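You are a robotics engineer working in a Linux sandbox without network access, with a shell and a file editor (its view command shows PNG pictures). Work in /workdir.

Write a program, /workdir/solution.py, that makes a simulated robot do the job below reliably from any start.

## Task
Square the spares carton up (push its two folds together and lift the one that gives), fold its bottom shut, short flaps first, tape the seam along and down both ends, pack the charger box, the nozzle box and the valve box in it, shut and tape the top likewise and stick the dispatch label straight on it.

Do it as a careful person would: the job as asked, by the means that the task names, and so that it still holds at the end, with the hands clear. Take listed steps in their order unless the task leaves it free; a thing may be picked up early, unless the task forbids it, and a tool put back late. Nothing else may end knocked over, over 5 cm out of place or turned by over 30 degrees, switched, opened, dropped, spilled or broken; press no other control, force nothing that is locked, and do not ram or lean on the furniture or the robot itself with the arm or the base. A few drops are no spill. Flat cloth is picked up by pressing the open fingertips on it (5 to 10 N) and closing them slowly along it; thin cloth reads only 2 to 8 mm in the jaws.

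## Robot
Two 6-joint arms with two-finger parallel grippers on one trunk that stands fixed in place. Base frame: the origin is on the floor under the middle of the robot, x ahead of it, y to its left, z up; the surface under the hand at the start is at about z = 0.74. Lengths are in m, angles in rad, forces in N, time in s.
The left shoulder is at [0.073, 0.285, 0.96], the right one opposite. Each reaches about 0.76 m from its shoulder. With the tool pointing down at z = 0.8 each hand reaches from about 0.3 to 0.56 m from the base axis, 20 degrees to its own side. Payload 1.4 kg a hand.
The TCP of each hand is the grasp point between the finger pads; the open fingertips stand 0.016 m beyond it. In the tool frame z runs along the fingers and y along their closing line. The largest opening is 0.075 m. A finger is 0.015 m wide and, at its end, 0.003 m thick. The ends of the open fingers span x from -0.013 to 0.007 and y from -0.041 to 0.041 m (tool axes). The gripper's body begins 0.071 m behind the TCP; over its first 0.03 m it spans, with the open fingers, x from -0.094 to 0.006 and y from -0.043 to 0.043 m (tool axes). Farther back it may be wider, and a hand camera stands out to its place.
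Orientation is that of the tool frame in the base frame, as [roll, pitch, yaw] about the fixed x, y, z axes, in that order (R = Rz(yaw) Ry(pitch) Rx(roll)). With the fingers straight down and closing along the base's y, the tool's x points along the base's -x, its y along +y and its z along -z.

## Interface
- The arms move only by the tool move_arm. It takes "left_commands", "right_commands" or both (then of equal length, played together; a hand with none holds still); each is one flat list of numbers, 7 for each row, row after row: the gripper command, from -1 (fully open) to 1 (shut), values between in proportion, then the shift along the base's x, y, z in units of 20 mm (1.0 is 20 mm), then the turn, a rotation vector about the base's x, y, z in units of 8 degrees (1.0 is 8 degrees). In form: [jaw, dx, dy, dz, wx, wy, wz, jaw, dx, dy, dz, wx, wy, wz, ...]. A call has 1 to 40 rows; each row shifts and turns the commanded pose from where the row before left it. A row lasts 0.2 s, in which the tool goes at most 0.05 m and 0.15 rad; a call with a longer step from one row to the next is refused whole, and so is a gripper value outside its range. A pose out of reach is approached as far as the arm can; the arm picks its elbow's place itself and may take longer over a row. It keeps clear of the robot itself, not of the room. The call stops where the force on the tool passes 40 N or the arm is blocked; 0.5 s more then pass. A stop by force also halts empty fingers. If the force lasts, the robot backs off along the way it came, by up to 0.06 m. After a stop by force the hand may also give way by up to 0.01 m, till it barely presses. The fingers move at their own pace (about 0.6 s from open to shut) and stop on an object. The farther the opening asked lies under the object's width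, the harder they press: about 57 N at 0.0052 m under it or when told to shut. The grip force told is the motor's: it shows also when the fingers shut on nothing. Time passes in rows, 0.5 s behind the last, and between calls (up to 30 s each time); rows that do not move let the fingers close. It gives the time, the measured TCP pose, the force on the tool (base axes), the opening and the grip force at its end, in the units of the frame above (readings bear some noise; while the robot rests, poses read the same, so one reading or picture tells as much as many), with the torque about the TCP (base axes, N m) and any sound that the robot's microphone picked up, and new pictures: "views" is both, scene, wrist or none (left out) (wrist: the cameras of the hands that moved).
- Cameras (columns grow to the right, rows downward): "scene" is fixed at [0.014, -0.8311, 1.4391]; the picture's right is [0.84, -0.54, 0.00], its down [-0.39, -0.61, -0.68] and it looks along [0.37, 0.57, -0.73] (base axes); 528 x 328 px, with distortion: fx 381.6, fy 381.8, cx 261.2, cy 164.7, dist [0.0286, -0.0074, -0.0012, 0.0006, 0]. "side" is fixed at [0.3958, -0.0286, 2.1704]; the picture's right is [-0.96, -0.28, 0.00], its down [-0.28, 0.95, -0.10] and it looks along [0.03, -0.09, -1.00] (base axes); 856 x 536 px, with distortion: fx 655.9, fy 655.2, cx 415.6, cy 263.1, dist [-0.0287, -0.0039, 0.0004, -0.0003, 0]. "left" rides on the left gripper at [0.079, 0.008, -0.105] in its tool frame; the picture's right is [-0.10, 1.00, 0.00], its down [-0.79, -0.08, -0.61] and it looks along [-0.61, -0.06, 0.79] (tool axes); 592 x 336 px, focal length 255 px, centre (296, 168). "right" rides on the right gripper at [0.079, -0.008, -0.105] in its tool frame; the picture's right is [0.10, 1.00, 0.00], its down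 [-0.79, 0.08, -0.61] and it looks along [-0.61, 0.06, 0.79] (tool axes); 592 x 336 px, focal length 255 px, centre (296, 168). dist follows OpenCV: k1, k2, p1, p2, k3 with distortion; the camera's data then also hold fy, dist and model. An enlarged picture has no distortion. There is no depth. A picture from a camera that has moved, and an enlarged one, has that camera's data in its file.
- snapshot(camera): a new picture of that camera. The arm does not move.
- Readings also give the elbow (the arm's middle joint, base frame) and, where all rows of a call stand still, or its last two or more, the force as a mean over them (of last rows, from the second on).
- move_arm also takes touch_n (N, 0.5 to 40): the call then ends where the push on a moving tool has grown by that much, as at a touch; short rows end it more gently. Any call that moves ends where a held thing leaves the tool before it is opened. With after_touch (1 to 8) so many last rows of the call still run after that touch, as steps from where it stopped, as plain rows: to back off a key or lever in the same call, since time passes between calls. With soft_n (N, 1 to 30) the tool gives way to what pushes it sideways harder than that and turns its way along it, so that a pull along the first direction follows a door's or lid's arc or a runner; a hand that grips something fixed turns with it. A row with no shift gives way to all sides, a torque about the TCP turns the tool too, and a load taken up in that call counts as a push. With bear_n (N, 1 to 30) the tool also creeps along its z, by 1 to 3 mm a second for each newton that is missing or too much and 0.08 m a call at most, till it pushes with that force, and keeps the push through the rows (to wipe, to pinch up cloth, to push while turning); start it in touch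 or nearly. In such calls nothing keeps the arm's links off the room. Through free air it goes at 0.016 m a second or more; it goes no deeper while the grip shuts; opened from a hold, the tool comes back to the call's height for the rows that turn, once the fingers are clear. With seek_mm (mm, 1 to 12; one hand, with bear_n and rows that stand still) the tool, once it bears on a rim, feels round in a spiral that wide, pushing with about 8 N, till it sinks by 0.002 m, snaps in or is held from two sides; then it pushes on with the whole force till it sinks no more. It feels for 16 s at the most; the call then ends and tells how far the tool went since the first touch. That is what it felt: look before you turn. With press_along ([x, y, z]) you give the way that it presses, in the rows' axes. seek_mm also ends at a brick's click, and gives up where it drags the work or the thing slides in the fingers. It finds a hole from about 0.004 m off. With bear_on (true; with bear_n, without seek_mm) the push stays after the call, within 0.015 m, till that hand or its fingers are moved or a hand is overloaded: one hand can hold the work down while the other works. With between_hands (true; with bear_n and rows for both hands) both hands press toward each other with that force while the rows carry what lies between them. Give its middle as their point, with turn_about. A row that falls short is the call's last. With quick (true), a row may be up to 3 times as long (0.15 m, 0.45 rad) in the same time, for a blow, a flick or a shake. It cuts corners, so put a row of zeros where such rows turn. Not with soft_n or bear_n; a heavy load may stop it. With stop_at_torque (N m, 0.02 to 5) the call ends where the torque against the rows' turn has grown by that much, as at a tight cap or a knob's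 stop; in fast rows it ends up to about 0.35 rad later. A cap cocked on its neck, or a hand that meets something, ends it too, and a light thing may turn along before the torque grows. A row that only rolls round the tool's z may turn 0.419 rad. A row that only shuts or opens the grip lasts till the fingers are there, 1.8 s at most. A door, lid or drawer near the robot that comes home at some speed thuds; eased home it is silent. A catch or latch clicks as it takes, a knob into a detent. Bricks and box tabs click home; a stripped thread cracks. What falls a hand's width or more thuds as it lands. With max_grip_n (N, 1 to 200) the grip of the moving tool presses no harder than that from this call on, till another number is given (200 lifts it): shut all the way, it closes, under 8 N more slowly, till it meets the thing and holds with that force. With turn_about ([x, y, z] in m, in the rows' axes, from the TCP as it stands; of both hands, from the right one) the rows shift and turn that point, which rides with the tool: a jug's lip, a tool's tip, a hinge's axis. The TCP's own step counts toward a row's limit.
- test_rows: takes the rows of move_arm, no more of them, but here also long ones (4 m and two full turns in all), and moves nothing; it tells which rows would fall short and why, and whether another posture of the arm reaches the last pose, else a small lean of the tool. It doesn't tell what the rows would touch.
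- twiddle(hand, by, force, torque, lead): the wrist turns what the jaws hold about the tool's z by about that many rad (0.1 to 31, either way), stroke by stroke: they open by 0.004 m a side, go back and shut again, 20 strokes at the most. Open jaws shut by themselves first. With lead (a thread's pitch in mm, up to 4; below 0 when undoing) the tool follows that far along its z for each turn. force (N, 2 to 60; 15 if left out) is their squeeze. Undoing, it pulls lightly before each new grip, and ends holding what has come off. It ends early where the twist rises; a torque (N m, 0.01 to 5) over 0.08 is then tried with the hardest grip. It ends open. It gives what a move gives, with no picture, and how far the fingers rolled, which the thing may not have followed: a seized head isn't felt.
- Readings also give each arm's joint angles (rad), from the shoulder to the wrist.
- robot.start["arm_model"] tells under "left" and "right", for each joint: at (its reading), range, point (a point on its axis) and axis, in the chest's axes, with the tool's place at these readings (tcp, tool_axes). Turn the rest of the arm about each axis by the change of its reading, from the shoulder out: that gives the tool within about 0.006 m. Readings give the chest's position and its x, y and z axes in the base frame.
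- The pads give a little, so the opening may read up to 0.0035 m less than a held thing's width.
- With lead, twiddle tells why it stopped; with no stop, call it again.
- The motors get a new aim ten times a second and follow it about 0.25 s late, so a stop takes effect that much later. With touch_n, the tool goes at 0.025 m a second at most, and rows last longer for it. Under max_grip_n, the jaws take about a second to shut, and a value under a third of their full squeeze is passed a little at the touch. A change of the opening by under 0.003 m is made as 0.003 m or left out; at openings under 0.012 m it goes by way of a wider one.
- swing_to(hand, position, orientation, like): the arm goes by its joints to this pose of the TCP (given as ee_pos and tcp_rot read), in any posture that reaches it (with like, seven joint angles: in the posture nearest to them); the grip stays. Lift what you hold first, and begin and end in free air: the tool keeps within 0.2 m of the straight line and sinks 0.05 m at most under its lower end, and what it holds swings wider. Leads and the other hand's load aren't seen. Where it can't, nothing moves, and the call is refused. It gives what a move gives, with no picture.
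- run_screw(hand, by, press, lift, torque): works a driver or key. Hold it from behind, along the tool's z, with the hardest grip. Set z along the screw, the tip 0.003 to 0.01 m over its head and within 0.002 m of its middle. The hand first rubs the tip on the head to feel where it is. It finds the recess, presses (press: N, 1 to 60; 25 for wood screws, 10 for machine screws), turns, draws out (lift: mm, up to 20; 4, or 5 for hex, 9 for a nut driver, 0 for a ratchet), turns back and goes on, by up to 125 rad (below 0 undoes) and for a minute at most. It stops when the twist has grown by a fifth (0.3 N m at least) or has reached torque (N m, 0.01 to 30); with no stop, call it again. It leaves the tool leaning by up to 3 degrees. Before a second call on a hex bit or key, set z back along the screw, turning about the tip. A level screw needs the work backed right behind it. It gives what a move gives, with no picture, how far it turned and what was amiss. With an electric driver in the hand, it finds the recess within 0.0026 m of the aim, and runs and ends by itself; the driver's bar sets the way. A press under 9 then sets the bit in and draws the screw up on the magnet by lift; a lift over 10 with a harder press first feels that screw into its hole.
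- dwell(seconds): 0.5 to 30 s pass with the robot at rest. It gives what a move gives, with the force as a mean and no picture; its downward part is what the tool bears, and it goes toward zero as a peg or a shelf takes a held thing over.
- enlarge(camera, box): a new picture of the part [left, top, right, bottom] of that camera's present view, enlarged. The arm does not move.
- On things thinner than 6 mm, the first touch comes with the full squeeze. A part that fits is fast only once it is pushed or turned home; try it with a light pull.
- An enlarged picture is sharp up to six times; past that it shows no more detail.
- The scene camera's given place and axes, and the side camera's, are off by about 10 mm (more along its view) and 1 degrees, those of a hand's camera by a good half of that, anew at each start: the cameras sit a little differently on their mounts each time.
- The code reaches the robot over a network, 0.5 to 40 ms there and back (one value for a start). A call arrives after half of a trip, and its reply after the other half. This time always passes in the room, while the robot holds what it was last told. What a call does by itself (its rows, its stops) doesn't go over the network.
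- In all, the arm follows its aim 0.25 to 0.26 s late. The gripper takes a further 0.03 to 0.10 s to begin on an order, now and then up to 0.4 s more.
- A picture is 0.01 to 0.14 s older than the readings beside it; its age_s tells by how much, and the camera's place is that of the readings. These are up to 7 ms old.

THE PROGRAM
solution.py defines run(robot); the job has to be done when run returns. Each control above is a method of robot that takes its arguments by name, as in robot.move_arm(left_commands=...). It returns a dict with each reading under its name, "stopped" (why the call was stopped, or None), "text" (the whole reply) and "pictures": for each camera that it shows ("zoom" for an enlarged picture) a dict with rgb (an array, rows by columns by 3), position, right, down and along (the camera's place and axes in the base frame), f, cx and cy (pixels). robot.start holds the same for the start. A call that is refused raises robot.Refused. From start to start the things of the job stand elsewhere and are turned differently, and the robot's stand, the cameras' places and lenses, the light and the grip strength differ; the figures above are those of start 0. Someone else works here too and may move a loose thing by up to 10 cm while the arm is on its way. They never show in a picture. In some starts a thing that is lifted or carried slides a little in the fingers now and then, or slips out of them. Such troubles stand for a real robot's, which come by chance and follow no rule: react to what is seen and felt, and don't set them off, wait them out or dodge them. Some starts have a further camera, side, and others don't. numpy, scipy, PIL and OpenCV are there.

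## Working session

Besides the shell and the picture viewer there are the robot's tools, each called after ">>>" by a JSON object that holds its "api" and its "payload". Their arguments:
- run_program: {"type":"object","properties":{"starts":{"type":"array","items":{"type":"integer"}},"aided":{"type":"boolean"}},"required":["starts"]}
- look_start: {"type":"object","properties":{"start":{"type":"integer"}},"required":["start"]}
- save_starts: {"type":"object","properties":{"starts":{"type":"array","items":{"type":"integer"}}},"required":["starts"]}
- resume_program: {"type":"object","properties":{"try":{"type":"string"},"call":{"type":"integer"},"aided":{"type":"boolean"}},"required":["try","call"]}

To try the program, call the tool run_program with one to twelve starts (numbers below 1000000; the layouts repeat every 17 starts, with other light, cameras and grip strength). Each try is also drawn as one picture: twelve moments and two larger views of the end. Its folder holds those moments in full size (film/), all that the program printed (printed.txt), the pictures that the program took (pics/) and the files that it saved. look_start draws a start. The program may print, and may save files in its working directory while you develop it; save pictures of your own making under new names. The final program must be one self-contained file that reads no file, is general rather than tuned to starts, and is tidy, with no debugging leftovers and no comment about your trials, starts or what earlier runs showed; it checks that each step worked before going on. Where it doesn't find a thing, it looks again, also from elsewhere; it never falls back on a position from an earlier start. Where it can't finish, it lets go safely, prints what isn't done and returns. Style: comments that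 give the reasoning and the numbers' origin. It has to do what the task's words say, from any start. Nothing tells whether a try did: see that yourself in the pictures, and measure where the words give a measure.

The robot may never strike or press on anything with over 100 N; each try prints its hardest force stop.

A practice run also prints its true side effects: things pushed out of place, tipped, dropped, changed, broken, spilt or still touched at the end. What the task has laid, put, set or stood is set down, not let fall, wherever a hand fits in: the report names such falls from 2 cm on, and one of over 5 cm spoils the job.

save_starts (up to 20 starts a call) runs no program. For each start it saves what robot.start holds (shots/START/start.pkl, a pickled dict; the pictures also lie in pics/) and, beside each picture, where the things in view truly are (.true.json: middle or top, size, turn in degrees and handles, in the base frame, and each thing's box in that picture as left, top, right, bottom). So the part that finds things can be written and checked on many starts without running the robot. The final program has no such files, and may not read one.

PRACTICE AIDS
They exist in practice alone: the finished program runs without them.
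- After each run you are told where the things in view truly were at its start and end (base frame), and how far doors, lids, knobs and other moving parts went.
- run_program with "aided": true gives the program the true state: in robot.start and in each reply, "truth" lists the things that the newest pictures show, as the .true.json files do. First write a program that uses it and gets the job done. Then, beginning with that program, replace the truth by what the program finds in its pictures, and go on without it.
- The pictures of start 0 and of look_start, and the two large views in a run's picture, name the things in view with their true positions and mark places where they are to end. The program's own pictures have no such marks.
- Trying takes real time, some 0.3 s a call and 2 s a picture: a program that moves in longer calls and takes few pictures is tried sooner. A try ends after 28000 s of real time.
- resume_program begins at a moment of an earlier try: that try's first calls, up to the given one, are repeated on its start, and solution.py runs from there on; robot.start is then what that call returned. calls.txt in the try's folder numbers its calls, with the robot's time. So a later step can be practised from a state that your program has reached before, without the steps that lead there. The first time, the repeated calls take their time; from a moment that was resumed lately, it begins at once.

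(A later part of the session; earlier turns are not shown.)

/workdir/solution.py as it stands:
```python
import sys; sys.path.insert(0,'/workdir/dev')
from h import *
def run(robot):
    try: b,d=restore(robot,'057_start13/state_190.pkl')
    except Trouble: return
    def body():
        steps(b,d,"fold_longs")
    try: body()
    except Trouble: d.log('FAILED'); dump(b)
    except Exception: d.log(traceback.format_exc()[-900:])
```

```bash
cd /workdir; cat src/d_things.py src/e_look.py
```

```text
# ---------------------------------------------------------------------------------------------
# The things of the job, with their sizes as measured
# ---------------------------------------------------------------------------------------------

LENGTH, WIDTH, BOARD, FLAP = 0.24, 0.17, 0.0035, 0.087      # inside length and width of the carton
SHORT_WALL, LONG_WALL = 0.093, 0.101                        # the long flaps hinge one board higher
FLAPS = ("left end", "right end", "near", "far")                 # two short flaps, then two long ones


class Carton:
    """The carton from its values: x, y, yaw, shear (the angle at its left fold) and the upper flaps' angles.

    u runs along its length to the robot's right, w across it away from the robot. It may be "lying" on a
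    long wall with the bottom flaps toward the robot, or stand on "flaps", or on its "base" when that is shut.
    Own axes: u, across, and along the tube toward the upper flaps. Flaps stand at 0 and are shut at 90."""

    def __init__(self, values):
        self.values = values
        self.yaw, self.shear, self.rests = values["yaw"], values["shear"], values["rests"]
        self.u = heading(self.yaw)
        self.w = np.cross(Z, self.u)
        if self.rests == "lying":
            self.axes, height = np.column_stack([self.u, Z, -self.w]), BOARD + WIDTH / 2 * sin(self.shear)
        else:
            self.axes, height = np.column_stack([self.u, self.w, Z]), LONG_WALL / 2 + (FLAP if self.rests == "flaps" else BOARD / 2)
        self.centre = vec(values["x"], values["y"], TABLE + height)
        self.top = self.centre + Z * (LONG_WALL + BOARD) / 2        # the middle of the shut top

    def wall(self, name):
        """A wall's middle, its direction along, its inward normal, its length and its height."""
        u, v, n = self.axes.T
        slant = u * cos(self.shear) + v * sin(self.shear)
        sign = -1 if name in FLAPS[::2] else 1
        if name in FLAPS[:2]:
            inward = -sign * np.cross(slant, n)
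            return self.centre + sign * u * LENGTH / 2 - inward * BOARD / 2, slant, inward, WIDTH, SHORT_WALL
        return self.centre + sign * (slant * WIDTH / 2 + v * BOARD / 2), u, -sign * v, LENGTH, LONG_WALL

    def flap(self, name, angle=None, end=1):
        """A flap's hinge, its direction from the hinge to its edge, and the normal along which it is folded."""
        middle, _, inward, _, height = self.wall(name)
        n, a = self.axes[:, 2] * end, self.values[name] if angle is None else angle
        return middle + n * height / 2, n * cos(a) + inward * sin(a), inward * cos(a) - n * sin(a)

    def blocks(self, *without):
        """Its walls and flaps, but for these upper flaps."""
        blocks = []
        for name in FLAPS:
            middle, along, inward, length, height = self.wall(name)
            blocks.append(Block(middle, np.column_stack([along, self.axes[:, 2], inward]), (length, height, BOARD)))
            for end, angle in ((1, None), (-1, 90 if self.rests == "base" else 0))[name in without:]:
                hinge, out, normal = self.flap(name, angle, end)
                blocks.append(Block(hinge + out * FLAP / 2, np.column_stack([along, out, normal]), (length - 0.004, FLAP, BOARD)))
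        return blocks

    def points(self):
        """Points 3 cm apart all over its boards."""
        return np.vstack([block.spheres(0.02)[:, :3] for block in self.blocks()] + [block.corners() for block in self.blocks()])

    def but(self, **changes):
        return Carton(dict(self.values, **changes))


def carton_model(values):
    return [(block.corners(), "card") for block in Carton(values).blocks()]


def flat_carton(x, y, yaw):
    return dict(dict.fromkeys(FLAPS, 0.0), x=x, y=y, yaw=yaw, shear=2.2, rests="lying")


def placed(values, offset, size):
    """A block that stands on the table, offset (along, across) from the place in values."""
    axes = turn(Z, values["yaw"])
    return Block(vec(values["x"], values["y"], values.get("floor", TABLE) + size[2] / 2) + axes @ vec(*offset, 0), axes, size)


def top_face(block):
    return block.corners()[1::2]


BOXES = {"charger box": ((0.105, 0.055, 0.040), "blue"), "nozzle box": ((0.085, 0.045, 0.032), "orange"),
         "valve box": ((0.070, 0.050, 0.036), "white")}
LABEL, FEEDER, FEEDER_BACK = (0.114, 0.076), (0.118, 0.120, 0.075), 0.026   # the label's yaw points from its barcode to the feeder's back
LEAFLET = vec(0.193, 0.42, 0.265)                                           # a tent, its yaw from its front to its back


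def box_model(values):
    size, paint = BOXES[values["name"]]
    block = placed(values, (0, 0), size)
    # A white box's sides look dark in the shade, so only its top counts as white.
    return [(block.corners(), "thing"), (top_face(block) if paint == "white" else block.corners(), paint)]


def feeder_model(values):
    return [(placed(values, (FEEDER_BACK, 0), FEEDER).corners(), "thing"), (top_face(placed(values, (0, 0), (*LABEL, FEEDER[2]))), "white"),
            (top_face(placed(values, (0, 0), (*LABEL, FEEDER[2]))), "thing")]


def leaflet_front(values):
    depth, width, height = LEAFLET
    axes = turn(Z, values["yaw"]) @ turn(Y, np.degrees(np.arctan2(depth / 2, height)))
    return Block(placed(values, (-depth / 4, 0), LEAFLET).centre, axes, (0.002, width, np.hypot(depth / 2, height)))


def leaflet_model(values):
    return [(leaflet_front(values).corners(), "white")]


# The tape gun's own axes: forward along the handle, toward the side that leads when taping, and along the roll.
# It lies on the table with the third pointing down.
HANDLE = Block((-0.095, 0.0175, 0), np.eye(3), (0.126, 0.022, 0.027))
ROLL, ROLL_RADIUS, HUB_RADIUS, GUN_HALF = vec(0.031, -0.007, 0), 0.054, 0.036, 0.029
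ROLLER, ROLLER_RADIUS = vec(0.136, 0.053, 0), 0.012
CIRCLE = np.array([heading(a) for a in range(0, 360, 15)])
GUN_SPHERES = np.vstack([beads((-0.148, 0.0175, 0), (-0.04, 0.0175, 0), 0.017, 0.017, 7),
                         [[*(ROLL + 0.03 * c + Z * z), 0.025] for c in CIRCLE[::3] for z in (-0.006, 0.006)],
                         beads(ROLLER - Z * 0.018, ROLLER + Z * 0.018, 0.012, 0.012, 3),
                         beads((0.11, 0.035, -0.015), (0.11, 0.035, 0.015), 0.015, 0.015, 2), [[-0.04, -0.022, 0.018, 0.016]]])


def gun_parts(origin, axes, hub=True):
    """The handle, the roll, and the hub that shows on one face of the roll."""
    parts = [(HANDLE.corners(), "red"), (np.vstack([ROLL + ROLL_RADIUS * CIRCLE + Z * z for z in (-0.025, 0.025)]), "roll")]
    parts += [(ROLL + HUB_RADIUS * CIRCLE - Z * 0.025, "red")] * hub
    return [(origin + corners @ axes.T, paint) for corners, paint in parts]


def lying_gun(values):
    return vec(values["x"], values["y"], TABLE + GUN_HALF), frame(-Z, heading(values["yaw"]))


def gun_model(values):
    return gun_parts(*lying_gun(values))


MODELS = dict(dict.fromkeys(BOXES, box_model), feeder=feeder_model, leaflet=leaflet_model, gun=gun_model, carton=carton_model)


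def obstacle(name, values):
    """The blocks that the arms have to keep clear of."""
    if name == "carton":
        return Carton(values).blocks()
    if name == "leaflet":
        return [leaflet_front(values), placed(values, (LEAFLET[0] / 4, 0), LEAFLET * vec(0.5, 1, 1))]
    if name == "feeder":
        return [placed(values, (FEEDER_BACK, 0), FEEDER), Block(vec(values["x"], values["y"], TABLE + FEEDER[2]), turn(Z, values["yaw"]), (*LABEL, 0.002))]
    if name == "gun":
        return [placed(values, (-0.095, -0.0175), (0.126, 0.024, 0.045)), placed(values, (0.02, 0.007), (0.135, 0.11, 0.058)),
                placed(values, (0.115, -0.04), (0.07, 0.05, 0.058))]
    return [placed(values, (0, 0), BOXES[name][0])]


# ---------------------------------------------------------------------------------------------
# Keeping track of the bench
# ---------------------------------------------------------------------------------------------

PARKED = vec(-0.3, -1.0, 2.2, 1.3, 1.57, 0)     # drawn back over its own mount, out of the fixed cameras' way
BODY = [Block((-0.04, 0, 1.1), np.eye(3), (0.16, 0.16, 0.9)), Block((0.055, 0, 0.87), np.eye(3), (0.23, 0.91, 0.05))]   # pole and plate
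# Till the bench has been seen, the arms stay above anything low on it, and off its far part where tall things stand.
UNSEEN = [Block((0.5, 0, TABLE), np.eye(3), (0.6, 2, 0.2)), Block((0.9, 0, 0.8), np.eye(3), (0.72, 2, 0.6))]
NEAR_SPREAD = dict(x=0.02, y=0.02, yaw=8)
LOOSE = ("gun", *BOXES)


class Bench:
    """The robot, its cameras, and where everything is believed to be."""

    def __init__(self, robot):
        self.rig = Rig(robot)
        self.arms = self.rig.arms
        pictures = robot.start["pictures"]
        self.errors = {name: self.arms[name].error if name in HANDS else np.zeros(6) for name in pictures}
        self.first = {name: View(name, picture, self.arms, self.errors) for name, picture in pictures.items()}
        self.things, self.unseen = {}, UNSEEN
        self.table_edge = None

    def blocks(self, *without):
        return BODY + self.unseen + [b for name, values in self.things.items() if name not in without for b in obstacle(name, values)]

    def travel(self, hand, goal, *without, **options):
        self.rig.travel(hand, goal, self.blocks(*without), **options)

    def park(self, *hands):
        for hand in hands:
            if norm(self.arms[hand].aim - PARKED) > 0.1:
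                self.travel(hand, PARKED)

    def room(self, points, *without):
        """The least gap from each set of points to the things on the bench."""
        spheres = np.concatenate([points, 0 * points[..., :1]], -1)
        return np.min([block.gap(spheres).min(-1) for block in self.blocks(*without)], axis=0)

    def eases(self, hand, ways, *without, touched=(), beside=None):
        """How well a hand can take each of these waypoints: 1 with 0.3 rad and 15 mm to spare, below 0 not at all.
        Its fingertips may touch the blocks in touched; the other hand takes the waypoints in beside meanwhile."""
        arm, other = self.arms[hand], self.arms[HANDS[hand == "left"]]
        q, spare = map(np.array, zip(*map(arm.joints, ways)))
        ease = arm.ease(q, spare) / 0.3
        gap = self.rig.clearance(hand, q, self.blocks(*without), ways[0].jaw, touched)
        if beside:
            facing = other.spheres(np.array([other.joints(way)[0] for way in beside]), beside[0].jaw)
            gap = np.minimum(gap, sphere_gap(arm.spheres(q, ways[0].jaw), facing))
        return np.minimum(np.minimum(ease, gap / 0.015), 1) - 3 * (ease < -0.3)

    def comfort(self, *arguments, **options):
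        return self.eases(*arguments, **options).min()

    def plan_turns(self, hand, path, options, cartons, beside=None):
        """Tool axes for each waypoint of path(axes), from the options [(cost, axes)], so that the hand has room beside
        the carton (as it is at each waypoint) and turns little. Gives them, and the least ease on the way."""
        costs, axes = map(np.array, zip(*options))
        paths = [path([R] * len(cartons)) for R in axes]
        apart = np.arccos(np.clip((np.einsum("aij,bij->ab", axes, axes) - 1) / 2, -1, 1))
        total, eases, before = np.zeros(len(axes)), [], []
        for i, carton in enumerate(cartons):
            eases.append(self.eases(hand, [p[i] for p in paths], "carton", touched=carton.blocks(), beside=beside and beside[i:i + 1]))
            through = total + 0.5 * apart + 3 * apart ** 2
            before.append(through.argmin(1))
            total = through.min(1) + costs + (1 - eases[-1]) ** 2
        chosen = [total.argmin()]
        for links in before[:0:-1]:
            chosen.insert(0, links[chosen[0]])
        return axes[chosen], min(ease[i] for ease, i in zip(eases, chosen))

    @staticmethod
    def choose(score, options):
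        """Of the options (each with its cost first), the one that scores best after its cost, and its score."""
        best, best_score, best_net = None, -np.inf, -np.inf
        for cost, *option in sorted(options, key=lambda o: o[0]):
            if 1 - cost <= best_net:
                break
            value = score(*option)
            if value - cost > best_net:
                best, best_score, best_net = option, value, value - cost
        return best, best_score

    def snap(self, hand):
        """A picture from a hand's camera. It is older than its readings, so the arm has to be at rest."""
        for _ in range(3):
            before = self.arms[hand].q
            picture = self.rig.call("snapshot", camera=hand)["pictures"][hand]
            if np.abs(self.arms[hand].q - before).max() < 0.002:
                break
            self.rig.call("dwell", seconds=0.5)
        return View(hand, picture, self.arms, self.errors)

    def zooms(self, point, radius):
        """Enlarged pictures round a point, from each fixed camera that has it in view."""
        views = []
        for name, view in self.first.items():
            uv = view.project(point)
            if name not in HANDS and ((uv > 0) & (uv < view.size)).all():
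                half = min(view.f * radius / norm(point - view.place) / view.size[1], 0.5) * view.size
                uv = np.clip(uv, half, view.size - half)
                reply = self.rig.call("enlarge", camera=name, box=[int(v) for v in (*(uv - half), *(uv + half))])
                views.append(View(name, reply["pictures"]["zoom"], self.arms, self.errors))
        return views

    def vantages(self, hand, target, distances, heights=(45, 60, 78)):
        """Free postures in which the hand's camera has the target in the upper part of its picture, above the fingers."""
        arm, camera = self.arms[hand], self.first[hand]
        postures = []
        for distance in distances:
            for height in heights:
                for around in range(0, 360, 20):
                    sight = heading(around) * cos(height) - Z * sin(height)
                    for roll in range(-90, 91, 30):
                        R = frame(sight, heading(around - 90)) @ turn(Z, roll) @ turn(X, -8) @ camera.axes.T
                        q, spare = arm.joints(Way(target - sight * distance - R @ camera.place, R))
                        if arm.ease(q, spare) > 0.1 and abs(q[0]) < 1.5:
                            postures.append(q)
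        postures = np.reshape(postures, (-1, 6))
        postures = postures[self.rig.clearance(hand, postures, self.blocks()) > 0.035]
        if not len(postures):
            raise Trouble(f"the {hand} hand finds no place to look from")
        return postures

    def look(self, hand, target, distance=0.3, count=1, heights=(45, 60, 78)):
        """Pictures of the target from count places: the handiest one, and then others well apart from it."""
        arm = self.arms[hand]
        postures = self.vantages(hand, target, (distance, distance * 1.25), heights)
        p, R, _ = arm.true(postures)
        sights = unit(target - p - R @ self.first[hand].place)
        views, cost = [], np.zeros(len(postures))
        for _ in range(count):
            best = np.argmin(cost + norm(postures - arm.aim))
            self.travel(hand, postures[best])
            views.append(self.snap(hand))
            cost += 8 * np.maximum(0, 0.6 - norm(sights - sights[best]))
        return views

    def find_flat(self, views):
        """The flat carton: a tan rectangle whose upper layer has its slots 35 mm from the middle, toward the left fold."""
        size = (LENGTH + WIDTH, LONG_WALL + 2 * FLAP)
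        score, x, y, yaw = rectangles(views, "card", TABLE + 0.008, size, 0.03, wanted=1)[0]
        return flat_carton(x, y, yaw) if score > 0.35 else None

    def slots_first(self, views, values):
        """The flat carton's values, turned by half a turn if its slots lie on the other side."""
        carton, dark = Carton(values), []
        for along in (-0.035, 0.035):
            points = carton.centre + Z * 0.006 + np.outer(np.r_[-0.12:-0.06:8j, 0.06:0.12:8j], carton.w) + carton.u * along
            lines = points[:, None] + np.linspace(-0.012, 0.012, 25)[:, None] * carton.u
            shades = np.vstack([sample(np.float32(v.rgb[..., 0]), v.project(lines[v.sees(points)])) for v in views])
            dark.append(np.mean(1 - shades.min(1) / (np.median(shades, axis=1) + 1)))
        return dict(values, yaw=wrap(values["yaw"] + 180 * (dark[1] > dark[0])))

    def calibrate(self):
        """Find the errors of both arms and all cameras, with the flat carton as the target."""
        self.park(*HANDS)
        middle = vec(0.45, -0.2, TABLE)
        views = self.zooms(middle, 1.0)
        carton = self.find_flat(views) or self.find_flat(views + self.look("right", middle, 0.4, 3))
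        if not carton:
            raise Trouble("the flat carton was not found")
        middle = Carton(carton).centre
        self.park(*HANDS)
        views = self.zooms(middle, 0.3)
        for hand in HANDS[::-1]:
            # Twelve postures as unlike as can be show each joint's error to about 2 mm at the fingers.
            postures = self.vantages(hand, middle, (0.28, 0.36, 0.44), (38, 50, 65, 80))
            chosen = [postures[np.argmin(norm(postures - self.arms[hand].aim))]]
            while len(chosen) < 12:
                chosen.append(postures[np.argmax(np.min([norm((postures - q) * vec(2, 1.5, 1, 1, 1, 0.7)) for q in chosen], 0))])
            while chosen:
                self.travel(hand, chosen.pop(np.argmin(norm(chosen - self.arms[hand].aim))))
                views.append(self.snap(hand))
            self.park(hand)
        spread = dict(x=0.03, y=0.03, yaw=6, **{v.camera: ERROR_SPREAD if v.camera in HANDS else FIXED_SPREAD for v in views})
        for reaches in ((0.05, 0.04, 0.025, 0.012), (0.05, 0.025, 0.012, 0.006, 0.004, 0.003)):
            carton = fit(views, carton_model, dict(carton, **{name: 0 * e for name, e in self.errors.items()}), spread, reaches)
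            support, carton = carton.support, self.slots_first(views, flat_carton(carton["x"], carton["y"], carton["yaw"]))
        return (carton, views) if support > 0.7 else (None, views)

    def candidates(self, name, views):
        """Rough places at which a thing may be, from maps of its paint."""
        if name == "leaflet":
            return [search(views[::4], leaflet_model, dict(x=0.8, y=-0.2, yaw=0), 0.22, 35, 0.02)]
        if name == "gun":
            found = rectangles(views, "red", TABLE + 0.038, (0.126, 0.028), wanted=2)
            return [dict(zip("xy", vec(x, y, 0) - frame(-Z, heading(a)) @ HANDLE.centre), yaw=a)
                    for _, x, y, yaw in found for a in (yaw, yaw + 180)]
        if name == "feeder":
            found = rectangles(views, "white", TABLE + FEEDER[2], LABEL, wanted=4)
            return [dict(x=x, y=y, yaw=a) for _, x, y, yaw in found for a in (yaw, yaw + 180)]
        size, paint = BOXES[name]
        found = rectangles(views, paint, TABLE + size[2], size[:2], allowed=self.clear_of(name), wanted=4)
        return [dict(name=name, x=x, y=y, yaw=a) for _, x, y, yaw in found for a in (yaw, yaw + 90)]

    def clear_of(self, name):
        """The cells of the map that lie over the table and under no other thing."""
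        points = np.dstack([PLAN, np.full(PLAN.shape[:2], TABLE + 0.07), np.zeros(PLAN.shape[:2])])
        gaps = [b.gap(points) for other in ("leaflet", "feeder", "gun") if other != name and other in self.things
                for b in obstacle(other, self.things[other])]
        return (np.min(gaps + [PLAN[..., 0] - self.table_edge], 0) > 0.015)

    def find(self, name, views):
        """Find a thing anywhere in these views; None if nothing fits well."""
        for view in views:
            view.screens = BODY
        fits = [fit(views, MODELS[name], guess, NEAR_SPREAD) for guess in self.candidates(name, views)]
        best = max(fits, key=Fit.merit)
        return best if best.support > 0.35 and best.count > 25 else None

    def refit(self, name, views, *variants, **spread):
        """Bring a thing's values up to date, from the last ones or variants of them. If it was moved, it is sought 13 cm round.
        Gives whether it was found."""
        model, spread = MODELS[name], dict(NEAR_SPREAD, **spread)
        guesses = [dict(self.things[name], **variant) for variant in variants or [{}]]
        for view in views:
            view.screens = self.blocks(name)
        best = max((fit(views, model, guess, spread) for guess in guesses), key=Fit.merit)
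        if best.support < 0.6 and best.seen > 20:
            best = max([best] + [fit(views, model, search(views, model, guess, 0.13, 40), spread) for guess in guesses], key=Fit.merit)
        if name == "carton" and best["rests"] != "lying":
            best = fit(views, model, self.read_flaps(views, best), dict(spread, shear=5 * (best["rests"] == "flaps")))
        if best.support > 0.4 and best.count > 20:
            self.things[name] = best
        return self.things[name] is best

    def read_flaps(self, views, values):
        """The carton's values with its upper flaps' angles measured by their free edges, which show even against other card."""
        angles = np.arange(-70, 126, 1.5)
        for name in FLAPS[::-1]:
            carton = Carton(values)
            _, along, _, length, _ = carton.wall(name)
            hinge, out, normal = carton.flap(name, angles[:, None])
            score, edge = np.zeros(len(angles)), out * (FLAP - 0.001)
            for view in views:
                screens, view.screens = view.screens, view.screens + carton.blocks(name)
                for face in (-1, 1):
                    ends = [hinge + normal * face * BOARD / 2 + along * s * (length / 2 - 0.002) for s in (-1, 1)]
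                    score += view.contrast(ends[0] + edge, ends[1] + edge) + 0.3 * sum(view.contrast(end + 0.3 * edge, end + edge) for end in ends)
                view.screens = screens
            if score.max() > 10:        # a flap that is hidden keeps its last value
                values = dict(values, **{name: angles[score.argmax()]})
        return values

    def centre(self, name):
        return np.mean([block.centre for block in obstacle(name, self.things[name])], axis=0)

    def glance(self, target, *hands):
        """A last look before a touch, from where the hands are: has somebody moved the target or a thing near it?
        Small changes of the target are taken over."""
        views = [self.snap(hand) for hand in hands] + self.zooms(self.centre(target), 0.3)
        near = [name for name in self.things if name in LOOSE and norm(self.centre(name) - self.centre(target)) < 0.45]
        for name in dict.fromkeys([target] + near):
            before = self.things[name]
            if not self.refit(name, views) and name == target:
                raise Trouble(f"the {name} is not where it was")
            after, self.things[name] = self.things[name], self.things[name] if name == target else before
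            if np.hypot(after["x"] - before["x"], after["y"] - before["y"]) > 0.015 or abs(after["yaw"] - before["yaw"]) > 12:
                self.things[name] = after
                raise Trouble(f"the {name} was moved")

    def refresh(self, *names):
        """Look for these things anew, each with the hand on its side."""
        for hand in HANDS:
            own = [name for name in names if (name == "gun") == (hand == "right")]
            for count in (2, 3):
                if own:
                    middle = np.mean([self.centre(name) for name in own], axis=0)
                    views = self.look(hand, middle, 0.32, count) + self.zooms(middle, 0.3)
                    own = [name for name in own if not self.refit(name, views)]
            for name in own:
                self.things[name] = self.find(name, views) or self.things[name]

    def back_off(self):
        """After a mishap: both hands let go, draw back along their fingers and park."""
        for hand, arm in self.arms.items():
            with suppress(Trouble):
                self.rig.restart()
                self.rig.grip(hand, OPEN if arm.holds() else arm.jaw)
                arm.let_go()
                self.rig.move(speed=0.06, **{hand: arm.here().back(0.04).shifted(Z * 0.015)})
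        for hand in HANDS * 2:
            with suppress(Trouble):
                self.park(hand)

    def survey(self):
        """Calibrate, then find the table's edge and everything on the table."""
        for _ in range(3):      # a poor fit means that the carton was moved meanwhile
            carton, views = self.calibrate()
            if carton:
                break
        else:
            raise Trouble("the cameras could not be calibrated")
        self.things["carton"] = carton
        for view in views:
            view.maps.pop("robot", None)
        middle = Carton(carton).centre
        views = views[::2] + self.zooms(middle, 1.0)
        covered = (plan_view(views, "table", TABLE)[0] + plan_view(views, "card", TABLE)[0])[:, np.abs(PLAN[0, :, 1] - middle[1]) < 0.45]
        self.table_edge = PLAN[np.argmax(np.median(covered, axis=1) > 0.6), 0, 0]
        for hand, names, spots in (("right", ("leaflet", "gun"), [(0.45, -0.6), (0.65, -0.3)]),
                                   ("left", ("feeder", *BOXES), [(0.35, 0.12), (0.55, 0.15)])):
            for count in (1, 3):
                missing = [name for name in names if name not in self.things]
                if missing:
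                    views += [v for spot in spots for v in self.look(hand, vec(*spot, TABLE), 0.36, count)]
                for name in missing:
                    found = self.find(name, views)
                    if found:
                        self.things[name] = found
            self.park(hand)
        missing = [name for name in MODELS if name not in self.things]
        if missing:
            raise Trouble("not found: " + ", ".join(missing))
        self.unseen = []
```

```bash
cd /workdir; cat src/f_square.py src/g_flaps.py src/z_job.py; cat dev/h.py dev/R dev/M dev/dry.py dev/stubs.py
```

```text
# ---------------------------------------------------------------------------------------------
# Squaring the carton up
# ---------------------------------------------------------------------------------------------

WORK_YAW = -62          # with the seam at this bearing, the right arm can take the gun over both ends


class Squarer(Bench):
    """Pushes the carton about, opens it into a tube and stands that on end."""

    @property
    def carton(self):
        return Carton(self.things["carton"])

    def spot(self):
        """Where both arms work best: 0.4 m out and 0.2 m to the right, if the table's edge and the leaflet allow."""
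        front = leaflet_front(self.things["leaflet"]).corners()[:, 0].min()
        return max(min(0.40, front - 0.17), self.table_edge + 0.12), -0.20

    def see_carton(self, *variants, hands=HANDS, **spread):
        """Fit the carton anew from all cameras; these hands go where they see it well, and if need be both do."""
        middle = self.carton.centre
        for hands, count in ((hands, 1), (HANDS, 3)):
            views = [view for hand in hands for view in self.look(hand, middle, 0.36, count)]
            if self.refit("carton", views + [self.snap(hand) for hand in HANDS if hand not in hands] + self.zooms(middle, 0.3), *variants, **spread):
                return
        raise Trouble("the carton is not as it should be")

    def pushes(self, goal):
        """Straight pushes on the carton's outline [(start, direction, length)], those first that bring it nearest to goal.

        It slides as a plate whose friction acts 0.14 m from its middle; the fingertip holds within 30 degrees of square."""
        carton, arm_of_friction = self.carton, 0.14
        flat = carton.shear < 10
        half = vec(LENGTH / 2 + WIDTH / 2 * flat + BOARD, LONG_WALL / 2 + FLAP if carton.rests == "lying" else WIDTH / 2 + BOARD, 0)
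        sides = [(side, np.cross(Z, side)) for side in (X, Y, -X, -Y) if flat or carton.rests != "lying" or side[0]]
        # On a lying tube only the walls between the flaps are firm.
        reach = half * 0.8 if flat or carton.rests != "lying" else vec(0, LONG_WALL / 3, 0)
        starts, inward, ways = map(np.array, zip(*[(side * half + s * along * reach, -side, -turn(Z, carton.yaw + slant) @ side)
                                                   for side, along in sides for s in np.linspace(-1, 1, 7) for slant in (-25, 0, 25)]))
        rim = np.vstack([side * half + np.linspace(-1, 1, 9)[:, None] * np.cross(Z, side) * half for side in (X, Y, -X, -Y)])
        place, yaw = np.tile(vec(*carton.centre[:2], TABLE + 0.02), (len(ways), 1)), np.full(len(ways), np.radians(carton.yaw))
        allowed = min(0.012, self.room(place[0] + rim @ turn(Z, carton.yaw).T, "carton") - 0.002)
        found, alive = [], np.ones(len(ways), bool)

        def off():
            return np.hypot(norm(place[:, :2] - vec(goal["x"], goal["y"])), 0.2 * np.radians(wrap(np.degrees(yaw) - goal["yaw"])))

        before = off()
        for step in range(1, 15):
            axes = spin(Z, yaw)
            lever = np.cross(Z, (axes @ starts[..., None])[..., 0])
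            force = ways - lever * ((lever * ways).sum(1) / (arm_of_friction ** 2 + norm(lever) ** 2))[:, None]
            place, yaw = place + 0.01 * force, yaw + 0.01 * (lever * force).sum(1) / arm_of_friction ** 2
            alive &= (unit(force) * (axes @ inward[..., None])[..., 0]).sum(1) > cos(30)
            alive &= self.room(place[:, None] + rim @ np.swapaxes(axes, 1, 2), "carton") > allowed
            alive &= place[:, 0] > min(self.table_edge + 0.11, carton.centre[0])
            after = off()
            found += [(after[i], i, 0.01 * step) for i in np.flatnonzero(alive & (after < before - 0.006))]
        height = TABLE if flat else carton.centre[2] - 0.03
        best = {i: length for _, i, length in sorted(found, reverse=True)}
        order = dict.fromkeys(i for _, i, _ in sorted(found))
        return [(vec(*carton.centre[:2], height) + turn(Z, carton.yaw) @ starts[i], ways[i], best[i]) for i in order]

    def shove(self, goal):
        """One push with a fingertip toward the goal; False if there is none that helps."""
        carton = self.carton

        def ways(R):
            before, end = tip_at(start - 0.022 * direction, R, 0), tip_at(start + (length - 0.004) * direction, R, 0, 1.5 * direction)
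            return [before.back(0.05), before.shifted(Z * 0.006), before, end, end.shifted(-0.02 * direction).back(0.04)]

        def score(hand, R):
            # A finger that leans into its way digs into the table, as friction swings it down.
            arm = self.arms[hand]
            give = arm.give(arm.joints(ways(R)[2])[0])[2]
            return min(self.comfort(hand, ways(R)[:3], "carton", touched=carton.blocks()), self.comfort(hand, ways(R)[3:], "carton"),
                       1 if start[2] > TABLE else 1.2 - give @ direction / give[2])

        for start, direction, length in self.pushes(goal)[:40]:
            options = [(tilt / 150 + abs(off) / 400 + abs(roll) / 400, hand, pointing(bearing(start - arm.mount) + off, tilt, roll))
                       for hand, arm in self.arms.items() for tilt in (0, 20, 45) for off in (-50, 0, 50) for roll in (-60, 0, 60)]
            (hand, R), ease = self.choose(score, options)
            if ease > 0.3 and (start - 0.022 * direction)[0] > self.table_edge + 0.01:
                break
        else:
            return False
        self.park(HANDS[hand == "left"])
        self.travel(hand, ways(R)[0])
        self.rig.move(speed=0.08, **{hand: ways(R)[1]})
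        self.rig.trim(hand)
        self.rig.move(speed=0.05, **{hand: ways(R)[2:]})
        moved = carton.centre + direction * length * 0.7
        self.see_carton({}, dict(x=moved[0], y=moved[1]), hands=[hand])
        return True

    def bring(self, yaw, ease):
        """Push the carton to a place near the work spot, till ease(carton) says that the next step has room."""
        def score(goal):
            return min(ease(goal), self.room(goal.points(), "carton") / 0.02)

        if ease(self.carton) < 0.4:
            x, y = self.spot()
            places = [((abs(dx - 0.04) + abs(dy + 0.04)) * 2 + abs(twist) / 100, self.carton.but(x=x + dx, y=y + dy, yaw=yaw + twist))
                      for dx in (0.02, 0.04, 0.06) for dy in (0.04, 0, -0.04, -0.08, -0.12, -0.16) for twist in (-12, 0, 12)]
            (goal,), _ = self.choose(score, places)
            for _ in range(12):
                if not self.shove(goal.values) or ease(self.carton) > 0.4:
                    break
        if ease(self.carton) < -0.2:
            raise Trouble("the carton could not be pushed to a place with room")

    @staticmethod
    def squeeze(carton, steps, slide, lean, left_ahead, right_ahead):
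        """Waypoints of both hands' shut fingertips at the two folds, for steps of (shear, force, share of the slide).

        The left one leans toward its fold and is pressed on the table as a stop. The right one stands upright
        and takes its fold up along the arc. Once the tube is well open, both slide it to the right. Then the right
        finger leans over its fold and bears down on it, so that friction on the table can take the left one's place."""
        u, w = carton.u, carton.w
        fold = vec(*carton.centre[:2], TABLE) - u * ((LENGTH + WIDTH * cos(carton.shear)) / 2 + 0.006)
        upright, left, right = frame(-Z, -w), [], []
        for shear, force, share in steps:
            shear = max(shear, carton.shear * (share == 0))
            at, wall, anchored, over = fold + u * slide * share, u * cos(shear) + Z * sin(shear), shear < 62, ramp(shear, 100, 30)
            R = turn(w, -lean - (45 - lean) * share) @ turn(u, left_ahead) @ upright
            left.append(tip_at(at - u * (0.005 + 0.008 * (force == 0)) + wall * 0.028 * (not anchored), R, 0, u * force - Z * (2 + 0.6 * force) * (anchored and force > 0)))
            # The fold rides 8 to 20 mm up the finger's outer face, which flares by 15 degrees.
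            face = turn(w, -15 - 20 * over) @ np.column_stack([u, Z])
            tip = WIDTH * wall + face @ vec(0.004, -min(0.008 + 0.00012 * shear, 0.02, WIDTH * sin(shear) - 0.003))
            R = turn(w, -20 * over) @ turn(u, right_ahead + 0.2 * min(shear, 90)) @ upright
            right.append(tip_at(at + u * (LENGTH + 0.002 + 0.024 * (force == 0)) + tip, R, 0, -u * force - Z * 5 * over * (force > 0)))
        return left, right

    def plan_squeeze(self, carton):
        """The slide and the hands' leans that suit this place best, and how well they do."""
        steps = [(0, 0, 0), (30, 1, 0), (65, 1, 0), (65, 1, 0.5), (65, 1, 1), (110, 1, 1)]

        def tube(slide, shear):
            x, y, _ = carton.centre + carton.u * (slide + WIDTH / 2 * (cos(shear) - cos(carton.shear)))
            return carton.but(x=x, y=y, shear=shear)

        def ways(*plan):
            return [[path[0].shifted(Z * 0.04)] + path for path in self.squeeze(carton, steps, *plan)]

        # The slide makes room for the tube to lean out over its left fold, and brings it to the work spot.
        room = {slide: self.room(tube(slide, 140).points(), "carton") / 0.02 for slide in np.arange(0, 0.15, 0.02)}
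        options = [(abs(tube(slide, 85).centre[1] - self.spot()[1]) * 3 + (35 - lean) / 60 + abs(ahead - 10) / 200, slide, lean, ahead)
                   for slide in room for lean in (35, 25, 15) for ahead in (10, 25, 40)]
        left, left_ease = self.choose(lambda s, *o: min(room[s], self.comfort("left", ways(s, *o, 0)[0], "carton")), options)
        right, right_ease = self.choose(lambda a: min(self.comfort("right", ways(*left, a)[1], "carton", beside=ways(*left, a)[0]),
                                                      self.comfort("right", self.squeeze(carton, [(142, 1, 1)], *left, a)[1], "carton")),
                                        [(abs(ahead - 10) / 200, ahead) for ahead in (-20, -5, 10, 25, 40)])
        return min(left_ease, right_ease), left + right, tube(left[0], 85)

    def square(self):
        """Push the folds together, lift the right one, and bend the tube past square so that it stays open."""
        def both(carton):
            ease, _, tube = self.plan_squeeze(carton)
            return min(ease, self.plan_rearing(tube)[0] - 0.2) if ease > 0 else ease

        self.bring(-85, both)
        carton, rig, left = self.carton, self.rig, self.arms["left"]
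        ease, plan, tube = self.plan_squeeze(carton)
        self.note("plan", np.array(plan), ease)

        def go(*steps, share=0, hands=HANDS, **options):
            ways = self.squeeze(carton, [(*step, share) for step in steps], *plan)
            rig.move(**{hand: way for hand, way in zip(HANDS, ways) if hand in hands}, **options)
            self.note(steps[-1], span())

        def span():
            return norm(np.subtract(*[p + R[:, 2] * TIP for p, R, _ in (arm.true() for arm in self.arms.values())]))

        def starts(height):
            return {hand: way.shifted(Z * height) for hand, (way,) in zip(HANDS, self.squeeze(carton, [(0, 0, 0)], *plan))}

        self.park(*HANDS)
        for hand, way in starts(0.04).items():
            self.travel(hand, way)
        self.glance("carton", *HANDS)
        carton = self.carton
        rig.move(speed=0.06, **starts(0.005))
        rig.trim(*HANDS)
        go((0, 2), (0, 5), speed=0.03)
        if left.miss()[2] > 0.006:
            raise Trouble("the left fingertip did not get down to the table")
        if carton.shear < 12:
            go((15, 12), speed=0.03, wait=0.4)
            flat = span()
            # The creases give at 15 to 20 N. The soft wrists bear that only briefly, so it comes as a short push.
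            for force in (26, 29, 32):
                go((15, 15), (15, force), (15, force), (18, 15), (24, 14), (30, 12), rate=60, wait=0.4)
                if span() < flat - 0.006:
                    break
                go((15, 12), speed=0.04)
            # With the fold up by 30 degrees, the fingertips are about 12 mm nearer to each other.
            if not 0.006 < flat - span() < 0.03:
                raise Trouble("the fold did not give")
        go((45, 8), (58, 5), (65, 4), speed=0.05)
        go((65, 4), (78, 3.5), (90, 3), (100, 2.5), (110, 2), share=1, speed=0.06)
        rig.move(left=[left.here().back(0.05), left.here().back(0.1).shifted(Z * 0.02 - carton.u * 0.03)])
        self.note("left off")
        self.park("left")
        # A crease keeps about 0.6 of the farthest bend.
        go((120, 1), (130, 0.7), (142, 0.5), share=1, hands=["right"], speed=0.05, wait=2)
        go((125, 0.1), (110, 0.1), (95, 0.1), (80, 0), share=1, hands=["right"], speed=0.07)
        rig.move(right=self.arms["right"].here().shifted(Z * 0.04 + carton.u * 0.03))
        self.things["carton"] = tube.values
        self.see_carton({}, dict(shear=60), dict(shear=30), shear=15)
        if self.carton.shear < 70:
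            raise Trouble("the tube did not stay open")

    @staticmethod
    def rearing(carton, goal, along, slant, lead):
        """The left hand's waypoints for taking the tube by its upper flap and rolling it onto its far end at goal:
        two that bring the open fingers round the flap, and those from the grip to the set-down.

        The fingers lie slanted on the flap, so that the roll is mostly one of the wrist. To keep the hand above the
        robot's plate, the flap is first bent up by lead degrees. Past 45 degrees the tube's foot would dig into the table
        if it were dragged, so the tube is carried clear, sagging on the crease, then set down and tipped upright."""
        tool = frame(vec(sin(slant), 0, -cos(slant)), -vec(cos(slant), 0, sin(slant)))
        foot = -vec(0, WIDTH / 2 + BOARD, LONG_WALL / 2 + FLAP)
        first, last = (c.centre + c.axes @ foot for c in (carton, goal))
        sag = 9 + lead / 4

        def way(angle, lift, bend, jaw=0):
            share = min(angle / 75, 1)
            hinge, out, _ = carton.flap("far", -bend)
            grip = (hinge + out * (FLAP - 0.019) + carton.u * along - first) @ carton.axes
            level = turn(Z, carton.yaw + share * wrap(goal.yaw - carton.yaw))
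            return Way(first + share * (last - first) + Z * lift + level @ turn(X, 90 - angle) @ grip, level @ turn(X, 90 - angle - bend) @ tool, jaw)

        around = Way(way(0, 0, 0).p, way(0, 0, lead).R, 0.05)
        return [around.shifted(0.04 * turn(carton.u, -lead / 2) @ -carton.w), around, way(0, 0, lead, 0.03)] \
            + [way(angle, 0.035 * min(angle / 45, 1), np.interp(angle, (0, 50), (lead, sag))) for angle in range(15, 76, 10)] \
            + [way(75, 0, sag), way(83, 0, sag / 2), way(90, 0, 0)]

    def plan_rearing(self, carton):
        """The place to stand the tube at and the grip that suit it best, and how well they do."""
        x, y = self.spot()
        goals = [(abs(dx) * 4 + abs(dy) * 4 + abs(twist) / 50, carton.but(x=x + dx, y=y + dy, yaw=WORK_YAW + twist, rests="flaps"))
< truncated lines 245-326 >
...clip(shift[hand] - 0.5 * (miss - along * (miss @ along)), -0.012, 0.012)
                if max(map(norm, misses.values())) < 0.009:
                    break
            self.note(" .")
            if max(map(norm, misses.values())) > 0.022:
                raise Trouble("a flap is stuck")

    @staticmethod
    def pinch(carton, name, along, slant, facing, jaw=0.045):
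        """Open fingers round a long flap's edge, slanted along it."""
        hinge, out, _ = carton.flap(name, 0)
        return Way(hinge + out * (FLAP - 0.016) + carton.u * along, frame(carton.u * sin(slant) - out * cos(slant), carton.u * facing), jaw)

    def crease(self, hand):
        """Press the short flap on this hand's side far into the carton, so that it stays down. The other hand holds a long flap.

        Pushed from both ends, the tube would shear flat. Held by a long wall and pushed beside it, the tube is
        turned toward square; and once the flap is half in, it keeps the tube square."""
        other, name, side = HANDS[hand == "left"], SHORTS[hand == "right"], self.arms[hand].side
        held, depth = "near", 156 + 6 * (self.carton.values[name] > 60)
        angles = [-20, -3, 8, 18, 30, 43, 56, 70, 85, 100, 116, 132, 145, depth, 125, 100, 70]

        def stages():
            first, wall = self.carton, self.carton.wall(held)[0]
            cartons = [first.but(shear=first.shear + (90 - first.shear) * ramp(i, 1.5, 2), **{name: a + first.values[name] * (1 - a / depth) * (i < 13)})
                       for i, a in enumerate(angles)]
            return [c.but(**dict(zip("xy", c.centre + wall - c.wall(held)[0]))) for c in cartons]

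        def path(cartons, turns):
            ways = []
            for i, (carton, R, angle) in enumerate(zip(cartons, turns, angles)):
                abreast = np.cross(carton.flap(name, min(angle, 43))[2], R[:, 2])
                R = frame(R[:, 2], np.cross(abreast * (abreast @ R[:, 1]), R[:, 2]))
                ways.append(on_flap(carton, name, R, 0.062, -0.012 * (angle < 80), np.interp(angle, (0, 15, 150), (1, 3, 6)) * (0 < i < 14), OPEN * (angle < 95 and i < 14)))
            return ways

        u, w = self.carton.u, self.carton.w
        options = [(abs(ahead) / 60 + abs(lean - 30) / 200, turn(u, ahead) @ turn(w, side * lean) @ frame(-Z, facing * u))
                   for ahead in range(-6, 31, 6) for lean in range(0, 49, 8) for facing in (1, -1)]
        turns = self.plan_hands(stages(), {hand: path}, {hand: options})[hand]
        ways = path(stages(), turns)
        grip, ease = self.choose(lambda *grip: self.comfort(other, [self.pinch(self.carton, held, *grip)] * len(ways), "carton", touched=self.carton.blocks(), beside=ways),
                                 [(0, -side * along, side * slant, facing) for along in (0.06, 0.09) for slant in range(-20, 61, 10) for facing in (1, -1)])
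        self.note("pinch", held, grip, ease, truth=False)
        self.park(hand)
        self.travel(other, self.pinch(self.carton, held, *grip).back(0.05))
        self.travel(hand, ways[0].back(0.02))
        self.glance("carton", *HANDS)
        ways = path(stages(), turns)
        self.rig.move(speed=0.06, **{hand: ways[0], other: self.pinch(self.carton, held, *grip)})
        self.rig.trim(hand)
        self.rig.grip(other, 0)
        if not self.arms[other].holds():
            raise Trouble("the long flap was missed")
        self.press({hand: ways[1:14]}, other)
        self.note("creased")
        self.rig.move(speed=0.06, **{hand: ways[14:] + [ways[-1].back(0.04)], other: self.arms[other].here()})
        self.rig.grip(other, 0.045)
        self.rig.move(**{other: self.arms[other].here().back(0.05)})
        self.things["carton"] = dict(stages()[-1].values, **{name: 88})
        self.see_carton(hands=[])

    def hold(self, R, force, along=-0.06, rise=0.0):
        """The left hand's open fingertips on both long flaps, astride the seam."""
        return tip_at(self.carton.top + self.carton.u * along + Z * (0.005 + rise), R, 0.04, -Z * force)

    def fold_longs(self):
        """Fold both long flaps at once; then the left hand keeps them shut."""
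        angles = [-20, 0, 8, 17, 28, 40, 52, 64, 77, 90]

        def stages():
            first = self.carton.values
            return [self.carton.but(**{name: angle + first[name] * np.interp(angle, (0, 90), (1, 0)) for name in LONGS}) for angle in angles]

        def path(name, side):
            return lambda cartons, turns: [on_flap(c, name, R, np.interp(a, (40, 80), (0.074, 0.068)), side * np.interp(a, (50, 90), (0, 0.04)),
                                                   np.interp(a, (-1, 0, 15, 90), (0, 1, 4, 6))) for c, R, a in zip(cartons, turns, angles)]

        yaw = self.carton.yaw
        paths = dict(left=path("far", -1), right=path("near", 1))
        axes = self.plan_hands(stages(), paths, dict(left=hand_options(yaw + 8, 58, 0, (8, 6, 10)), right=hand_options(yaw + 125, 42)))
        self.park("right")
        for hand in HANDS:
            self.travel(hand, paths[hand](stages(), axes[hand])[0].back(0.02))
        self.glance("carton", *HANDS)
        ways = {hand: paths[hand](stages(), axes[hand]) for hand in HANDS}
        self.rig.move(speed=0.08, **{hand: way[0] for hand, way in ways.items()})
        self.rig.trim(*HANDS)
        self.press({hand: way[1:] for hand, way in ways.items()})
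        self.things["carton"] = dict(self.carton.values, **dict.fromkeys(FLAPS, 90))
        R = pointing(yaw + 8, 55)
        self.rig.move(speed=0.03, left=[on_flap(self.carton.but(far=84), "far", R, 0.067, -0.04, 5), self.hold(R, 5, -0.05, 0.006), self.hold(R, 10)])
        last = ways["right"][-1]
        self.rig.move(right=[last.shifted(Z * 0.005), last.shifted(Z * 0.06 - self.carton.w * 0.04)])
        self.note("held")


class Job(Folder):
    def attempt(self, step, tries=4):
        for _ in range(tries):
            try:
                return step()
            except Trouble as trouble:
                last = trouble
                self.back_off()
                self.refresh(*LOOSE)
                self.see_carton({}, dict(shear=2.2), dict(shear=30), dict(shear=85), shear=10)
        raise last
"""dev harness: builds src/*.py into the module job, logs, pickles"""
import os
os.environ.setdefault('OPENBLAS_NUM_THREADS','1'); os.environ.setdefault('OMP_NUM_THREADS','1')
import sys,glob,pickle,time,types,json,traceback,hashlib
SRC=''.join(open(f).read() for f in sorted(glob.glob('/workdir/src/*.py')))
INRUN='/runs/' in os.getcwd()
path=os.path.abspath('job_src.txt') if INRUN else '/tmp/job_src.py'
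open(path,'w').write(SRC)
job=types.ModuleType('job'); sys.modules['job']=job; exec(compile(SRC,path,'exec'),job.__dict__)
from job import *
cv2.setNumThreads(1)
np.set_printoptions(precision=3,suppress=True,linewidth=220,legacy='1.25')
Top=[c for c in job.__dict__.values() if isinstance(c,type) and issubclass(c,Bench)][-1]
def things(r): return {t['name'].replace('spares carton','c'):t for t in r.get('truth') or []}
VERBOSE=[0]; DEV=[]
class Dev:
    """wraps the robot: counts calls, keeps the truth, logs"""
    def __init__(s,robot,n=0):
        s.robot=robot; s.start=robot.start; s.Refused=robot.Refused; s.n=n; s.T=things(robot.start); s.fresh=set(s.T); s.t=robot.start.get('time_s',0); s.f=open('log.txt','w') if INRUN else sys.stdout; s.last=robot.start; DEV.append(s)
    def log(s,*a): print(f'[{s.n} {s.t:.0f}s]',*a,file=s.f); s.f.flush()
    def __getattr__(s,name):
        def call(**k):
            r=getattr(s.robot,name)(**k); s.n+=1; s.t=r.get('time_s',s.t); s.last=r
            if name in('snapshot','enlarge'): t=things(r); s.T.update(t); s.fresh=set(t)
            x=[l[:90] for l in r['text'].split('\n') if l.lower().startswith(('heard','sound'))]+[l[:5]+l[l.find('(row'):][:110] for l in r['text'].split('\n') if 'out of reach' in l]
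            if VERBOSE[0] and name=='move_arm': s.log([l for l in r['text'].split('\n') if not l.startswith(('left_','right_','time_s','chest'))])
            if x: s.log('  ',x)
            return r
        return call
def dump(b,name=None):
    r=b.rig.robot; b.rig.robot=None
    for v in b.first.values(): v.maps={}
    try: pickle.dump((b.__dict__,r.n,r.T),open(name or f'state_{r.n}.pkl','wb'))
    finally: b.rig.robot=r
def restore(robot,name):
    D,n,T=pickle.load(open(name if name[0]=='/' else '/workdir/runs/'+name,'rb')); b=Top.__new__(Top); b.__dict__.update(D)
    d=Dev(robot,n); d.T=dict(T,**d.T); b.rig.robot=d; b.rig.read(robot.start); return b,d
def begin(robot):
    """a bench after its survey, from the cache if this start was surveyed before"""
    d=Dev(robot); b=Top(d); f='/workdir/dev/cache/'+hashlib.md5(np.round(robot.start['pictures']['scene']['position'],4).tobytes()).hexdigest()[:8]+'.pkl'
    if os.path.exists(f):
        b.things,e,b.table_edge,T=pickle.load(open(f,'rb')); b.unseen=[]; d.T=dict(T,**d.T)
        for k in e: b.errors[k][:]=e[k]
    else:
        b.survey(); pickle.dump((b.things,b.errors,b.table_edge,d.T),open(f,'wb')); d.log(compare(b,d.T),'edge %.3f'%b.table_edge)
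    return b,d
def cstr(T,fresh=None):
    g=lambda n:(T['c '+n]['now'] if 'c '+n in T and (fresh is None or 'c '+n in fresh) else None)
    f=lambda v:'-' if v is None else '%.0f'%v if abs(v)>9 or abs(v)<1 else '%.1f'%v
    t=T.get('c') if fresh is None or 'c' in fresh else None
    sh=[v for v in(g('left wall'),g('right wall')) if v is not None]
    o='sh '+f(sh[0] if sh else None)
    for e in('bottom','top'): o+=' %s '%e[0]+','.join(f(g(f'{k} {e} flap')) for k in('left','right','front','back'))
    if t: o+=' wall(%.3f,%.3f,%.3f) yaw %.0f tilt %.0f'%(*t['centre'],t['yaw'],t['tilt'])
    return o
def note(b,*a,truth=True):
    d=b.rig.robot; o=''
    if truth and INRUN and d.start.get('truth') is not None:
        d.snapshot(camera='side' if 'side' in b.first else 'scene'); o=cstr(d.T,d.fresh)
    d.log(*[round(x,3) if isinstance(x,float) else x for x in a],'|',o,'|',*['%s miss%s felt%s'%(h[0],np.round(r.miss()*1e3).astype(int),np.round(r.felt()).astype(int)) for h,r in b.arms.items() if r.push.any()])
Bench.note=note
def vstr(f): return ' '.join('%s %s'%(k,('%.3f' if k in'xy' else '%.0f')%v) for k,v in f.items() if isinstance(v,(int,float)) and v)+' (%.2f %d)'%(getattr(f,'support',0),getattr(f,'count',0))
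_refit=Bench.refit
def refit(b,name,views,*a,**k):
    old=b.things[name]; ok=_refit(b,name,views,*a,**k); f=b.things[name]; d=b.rig.robot; who=sys._getframe(1).f_code.co_name
    if who=='glance' and (name!=sys._getframe(1).f_locals['target']) and np.hypot(f['x']-old['x'],f['y']-old['y'])<.008: return ok
    d.log(who,name,vstr(f) if ok else 'NOT FOUND','|',cstr(d.T,d.fresh) if name=='carton' else compare(b,d.T,name))
    if INRUN:
        for v in views: v.maps={}
        pickle.dump((name,old,f,views,d.T),open(f'fit_{d.n}{name[0]}.pkl','wb'))
    return ok
Bench.refit=refit
def compare(b,T,only=None):
    o=[]
    for n,tn,dy,per in(('gun','red tape gun',0,360),('feeder','dispatch label',90,360),('leaflet','carton leaflet',90,360),('charger box',0,0,180),('nozzle box',0,0,180),('valve box',0,90,180)):
        t=T.get(tn or n); v=b.things.get(n)
        if only and n!=only: continue
        if t and v: o.append('%s %d,%d,%.0f(%.2f %d)'%(n[:3],(v['x']-t['centre'][0])*1e3,(v['y']-t['centre'][1])*1e3,wrap(v['yaw']-t['yaw']-dy,per),getattr(v,'support',0),getattr(v,'count',0)))
        elif not v: o.append(n[:3]+' MISSING')
    return ' '.join(o)
def steps(b,d,*names):
    """run steps, saving the state after each"""
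    try:
        for n in names:
            getattr(b,n)() if isinstance(n,str) else n(); dump(b); d.log('DONE',n if isinstance(n,str) else '')
    except Trouble as e: d.log('FAILED'); dump(b)
    except Exception: d.log(traceback.format_exc()[-900:])
    d.log('cpu %.0f'%time.process_time())
def why(b,hand,ways,*without,touched=(),beside=None):
    a=b.arms[hand]; o=[]
    for i,w in enumerate(ways):
        q,sp=a.joints(w); m=np.minimum(q-RANGE[:,0],RANGE[:,1]-q)-vec(0,0,0,0,.25,0); S=a.spheres(q,ways[0].jaw)
        body=np.delete(S,15+np.flatnonzero(hand_spheres(0)[:,2]>TIP-.04),axis=0)
        g={n:min(k.gap(S).min() for k in obstacle(n,v)) for n,v in b.things.items() if n not in without}
        g.update(table=(body[:,2]-body[:,3]).min()-TABLE,self=sphere_gap(S[15:],S[:9]),body=min(k.gap(S[3:]).min() for k in BODY))
        if len(touched): g['touched']=min(k.gap(body).min() for k in touched)
        if beside: ot=b.arms[HANDS[hand=='left']]; bw=beside[min(i,len(beside)-1)]; g['arm']=sphere_gap(S,ot.spheres(ot.joints(bw)[0],beside[0].jaw))
        n=min(g,key=g.get); o.append('J%d %.2f%s %s %d'%(m.argmin()+1,m.min(),' reach %.3f'%sp if sp<.03 else '',n[:5],g[n]*1e3))
    return ' | '.join(o)

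_init=Trouble.__init__
def tinit(s,*a):
    _init(s,*a)
    if DEV: DEV[-1].log('trouble:',str(a[0])[:110],[f'{f.name}:{f.lineno}' for f in traceback.extract_stack()[:-1] if 'job_src' in f.filename][-4:])
Trouble.__init__=tinit

SPLIT=[0]
_move=Rig.move
def move(r,speed=.1,swivel=35,rate=20,wait=0,**ways):
    n=max(len(w) if isinstance(w,list) else 1 for w in ways.values())
    if not SPLIT[0] or n==1: return _move(r,speed,swivel,rate,wait,**ways)
    ways={k:w if isinstance(w,list) else [w] for k,w in ways.items()}
    for i in range(n):
        _move(r,speed,swivel,rate,wait*(i==n-1),**{k:w[min(i,len(w)-1)] for k,w in ways.items()}); SPLIT[0].note('  .',i)
Rig.move=move
#!/bin/bash
# R STATE 'python body' : writes a dev solution.py that restores STATE (or begins, with -)
if [ "$1" = - ]; then init='b,d=begin(robot)'; else init="b,d=restore(robot,'$1.pkl')"; fi
cat > /workdir/solution.py <<F
import sys; sys.path.insert(0,'/workdir/dev')
from h import *
def run(robot):
    try: $init
    except Trouble: return
    def body():
$(echo "$2" | sed 's/^/        /')
    try: body()
    except Trouble: d.log('FAILED'); dump(b)
    except Exception: d.log(traceback.format_exc()[-900:])
F
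#!/bin/bash
/workdir/dev/L ${1:-.} ${2:-70} ${3:-190} | sed -E 's/wall\(([-0-9.]+),([-0-9.]+),0.87.\)/\1,\2/; s/miss//g; s/felt//g; s/ (left|right) end / /g; s/\[ +/[/g; s/  +/ /g; s/^\[([0-9]+) [0-9]+s\] \. \|/./'
"""dry run of solution.py: the arms follow their aims, the cameras confirm what is believed"""
import sys; sys.path.insert(0,'/workdir/dev')
from fake import *
import h,re
src=open('/workdir/solution.py').read(); n=int(re.search(r'start(\d+)',src).group(1)) if 'restore' in src else int(sys.argv[1])
def read(r,reply):
    for a in r.arms.values():
        if a.aim is not None: a.q=a.aim; a.width=max(a.jaw,0.003)
if 'restore' in src: Rig.read=read
Bench.refit=lambda *a,**k:True; Bench.snap=lambda *a:None; Bench.zooms=lambda *a:[]; h.dump=lambda *a,**k:None
Fake.dwell=lambda s,**k:dict(s.r,text='',stopped=None)
exec(open('/workdir/dev/stubs.py').read())
g={}; exec(src,g); g['dump']=h.dump; f=Fake(n); g['run'](f); print('sim',round(f.t))
```

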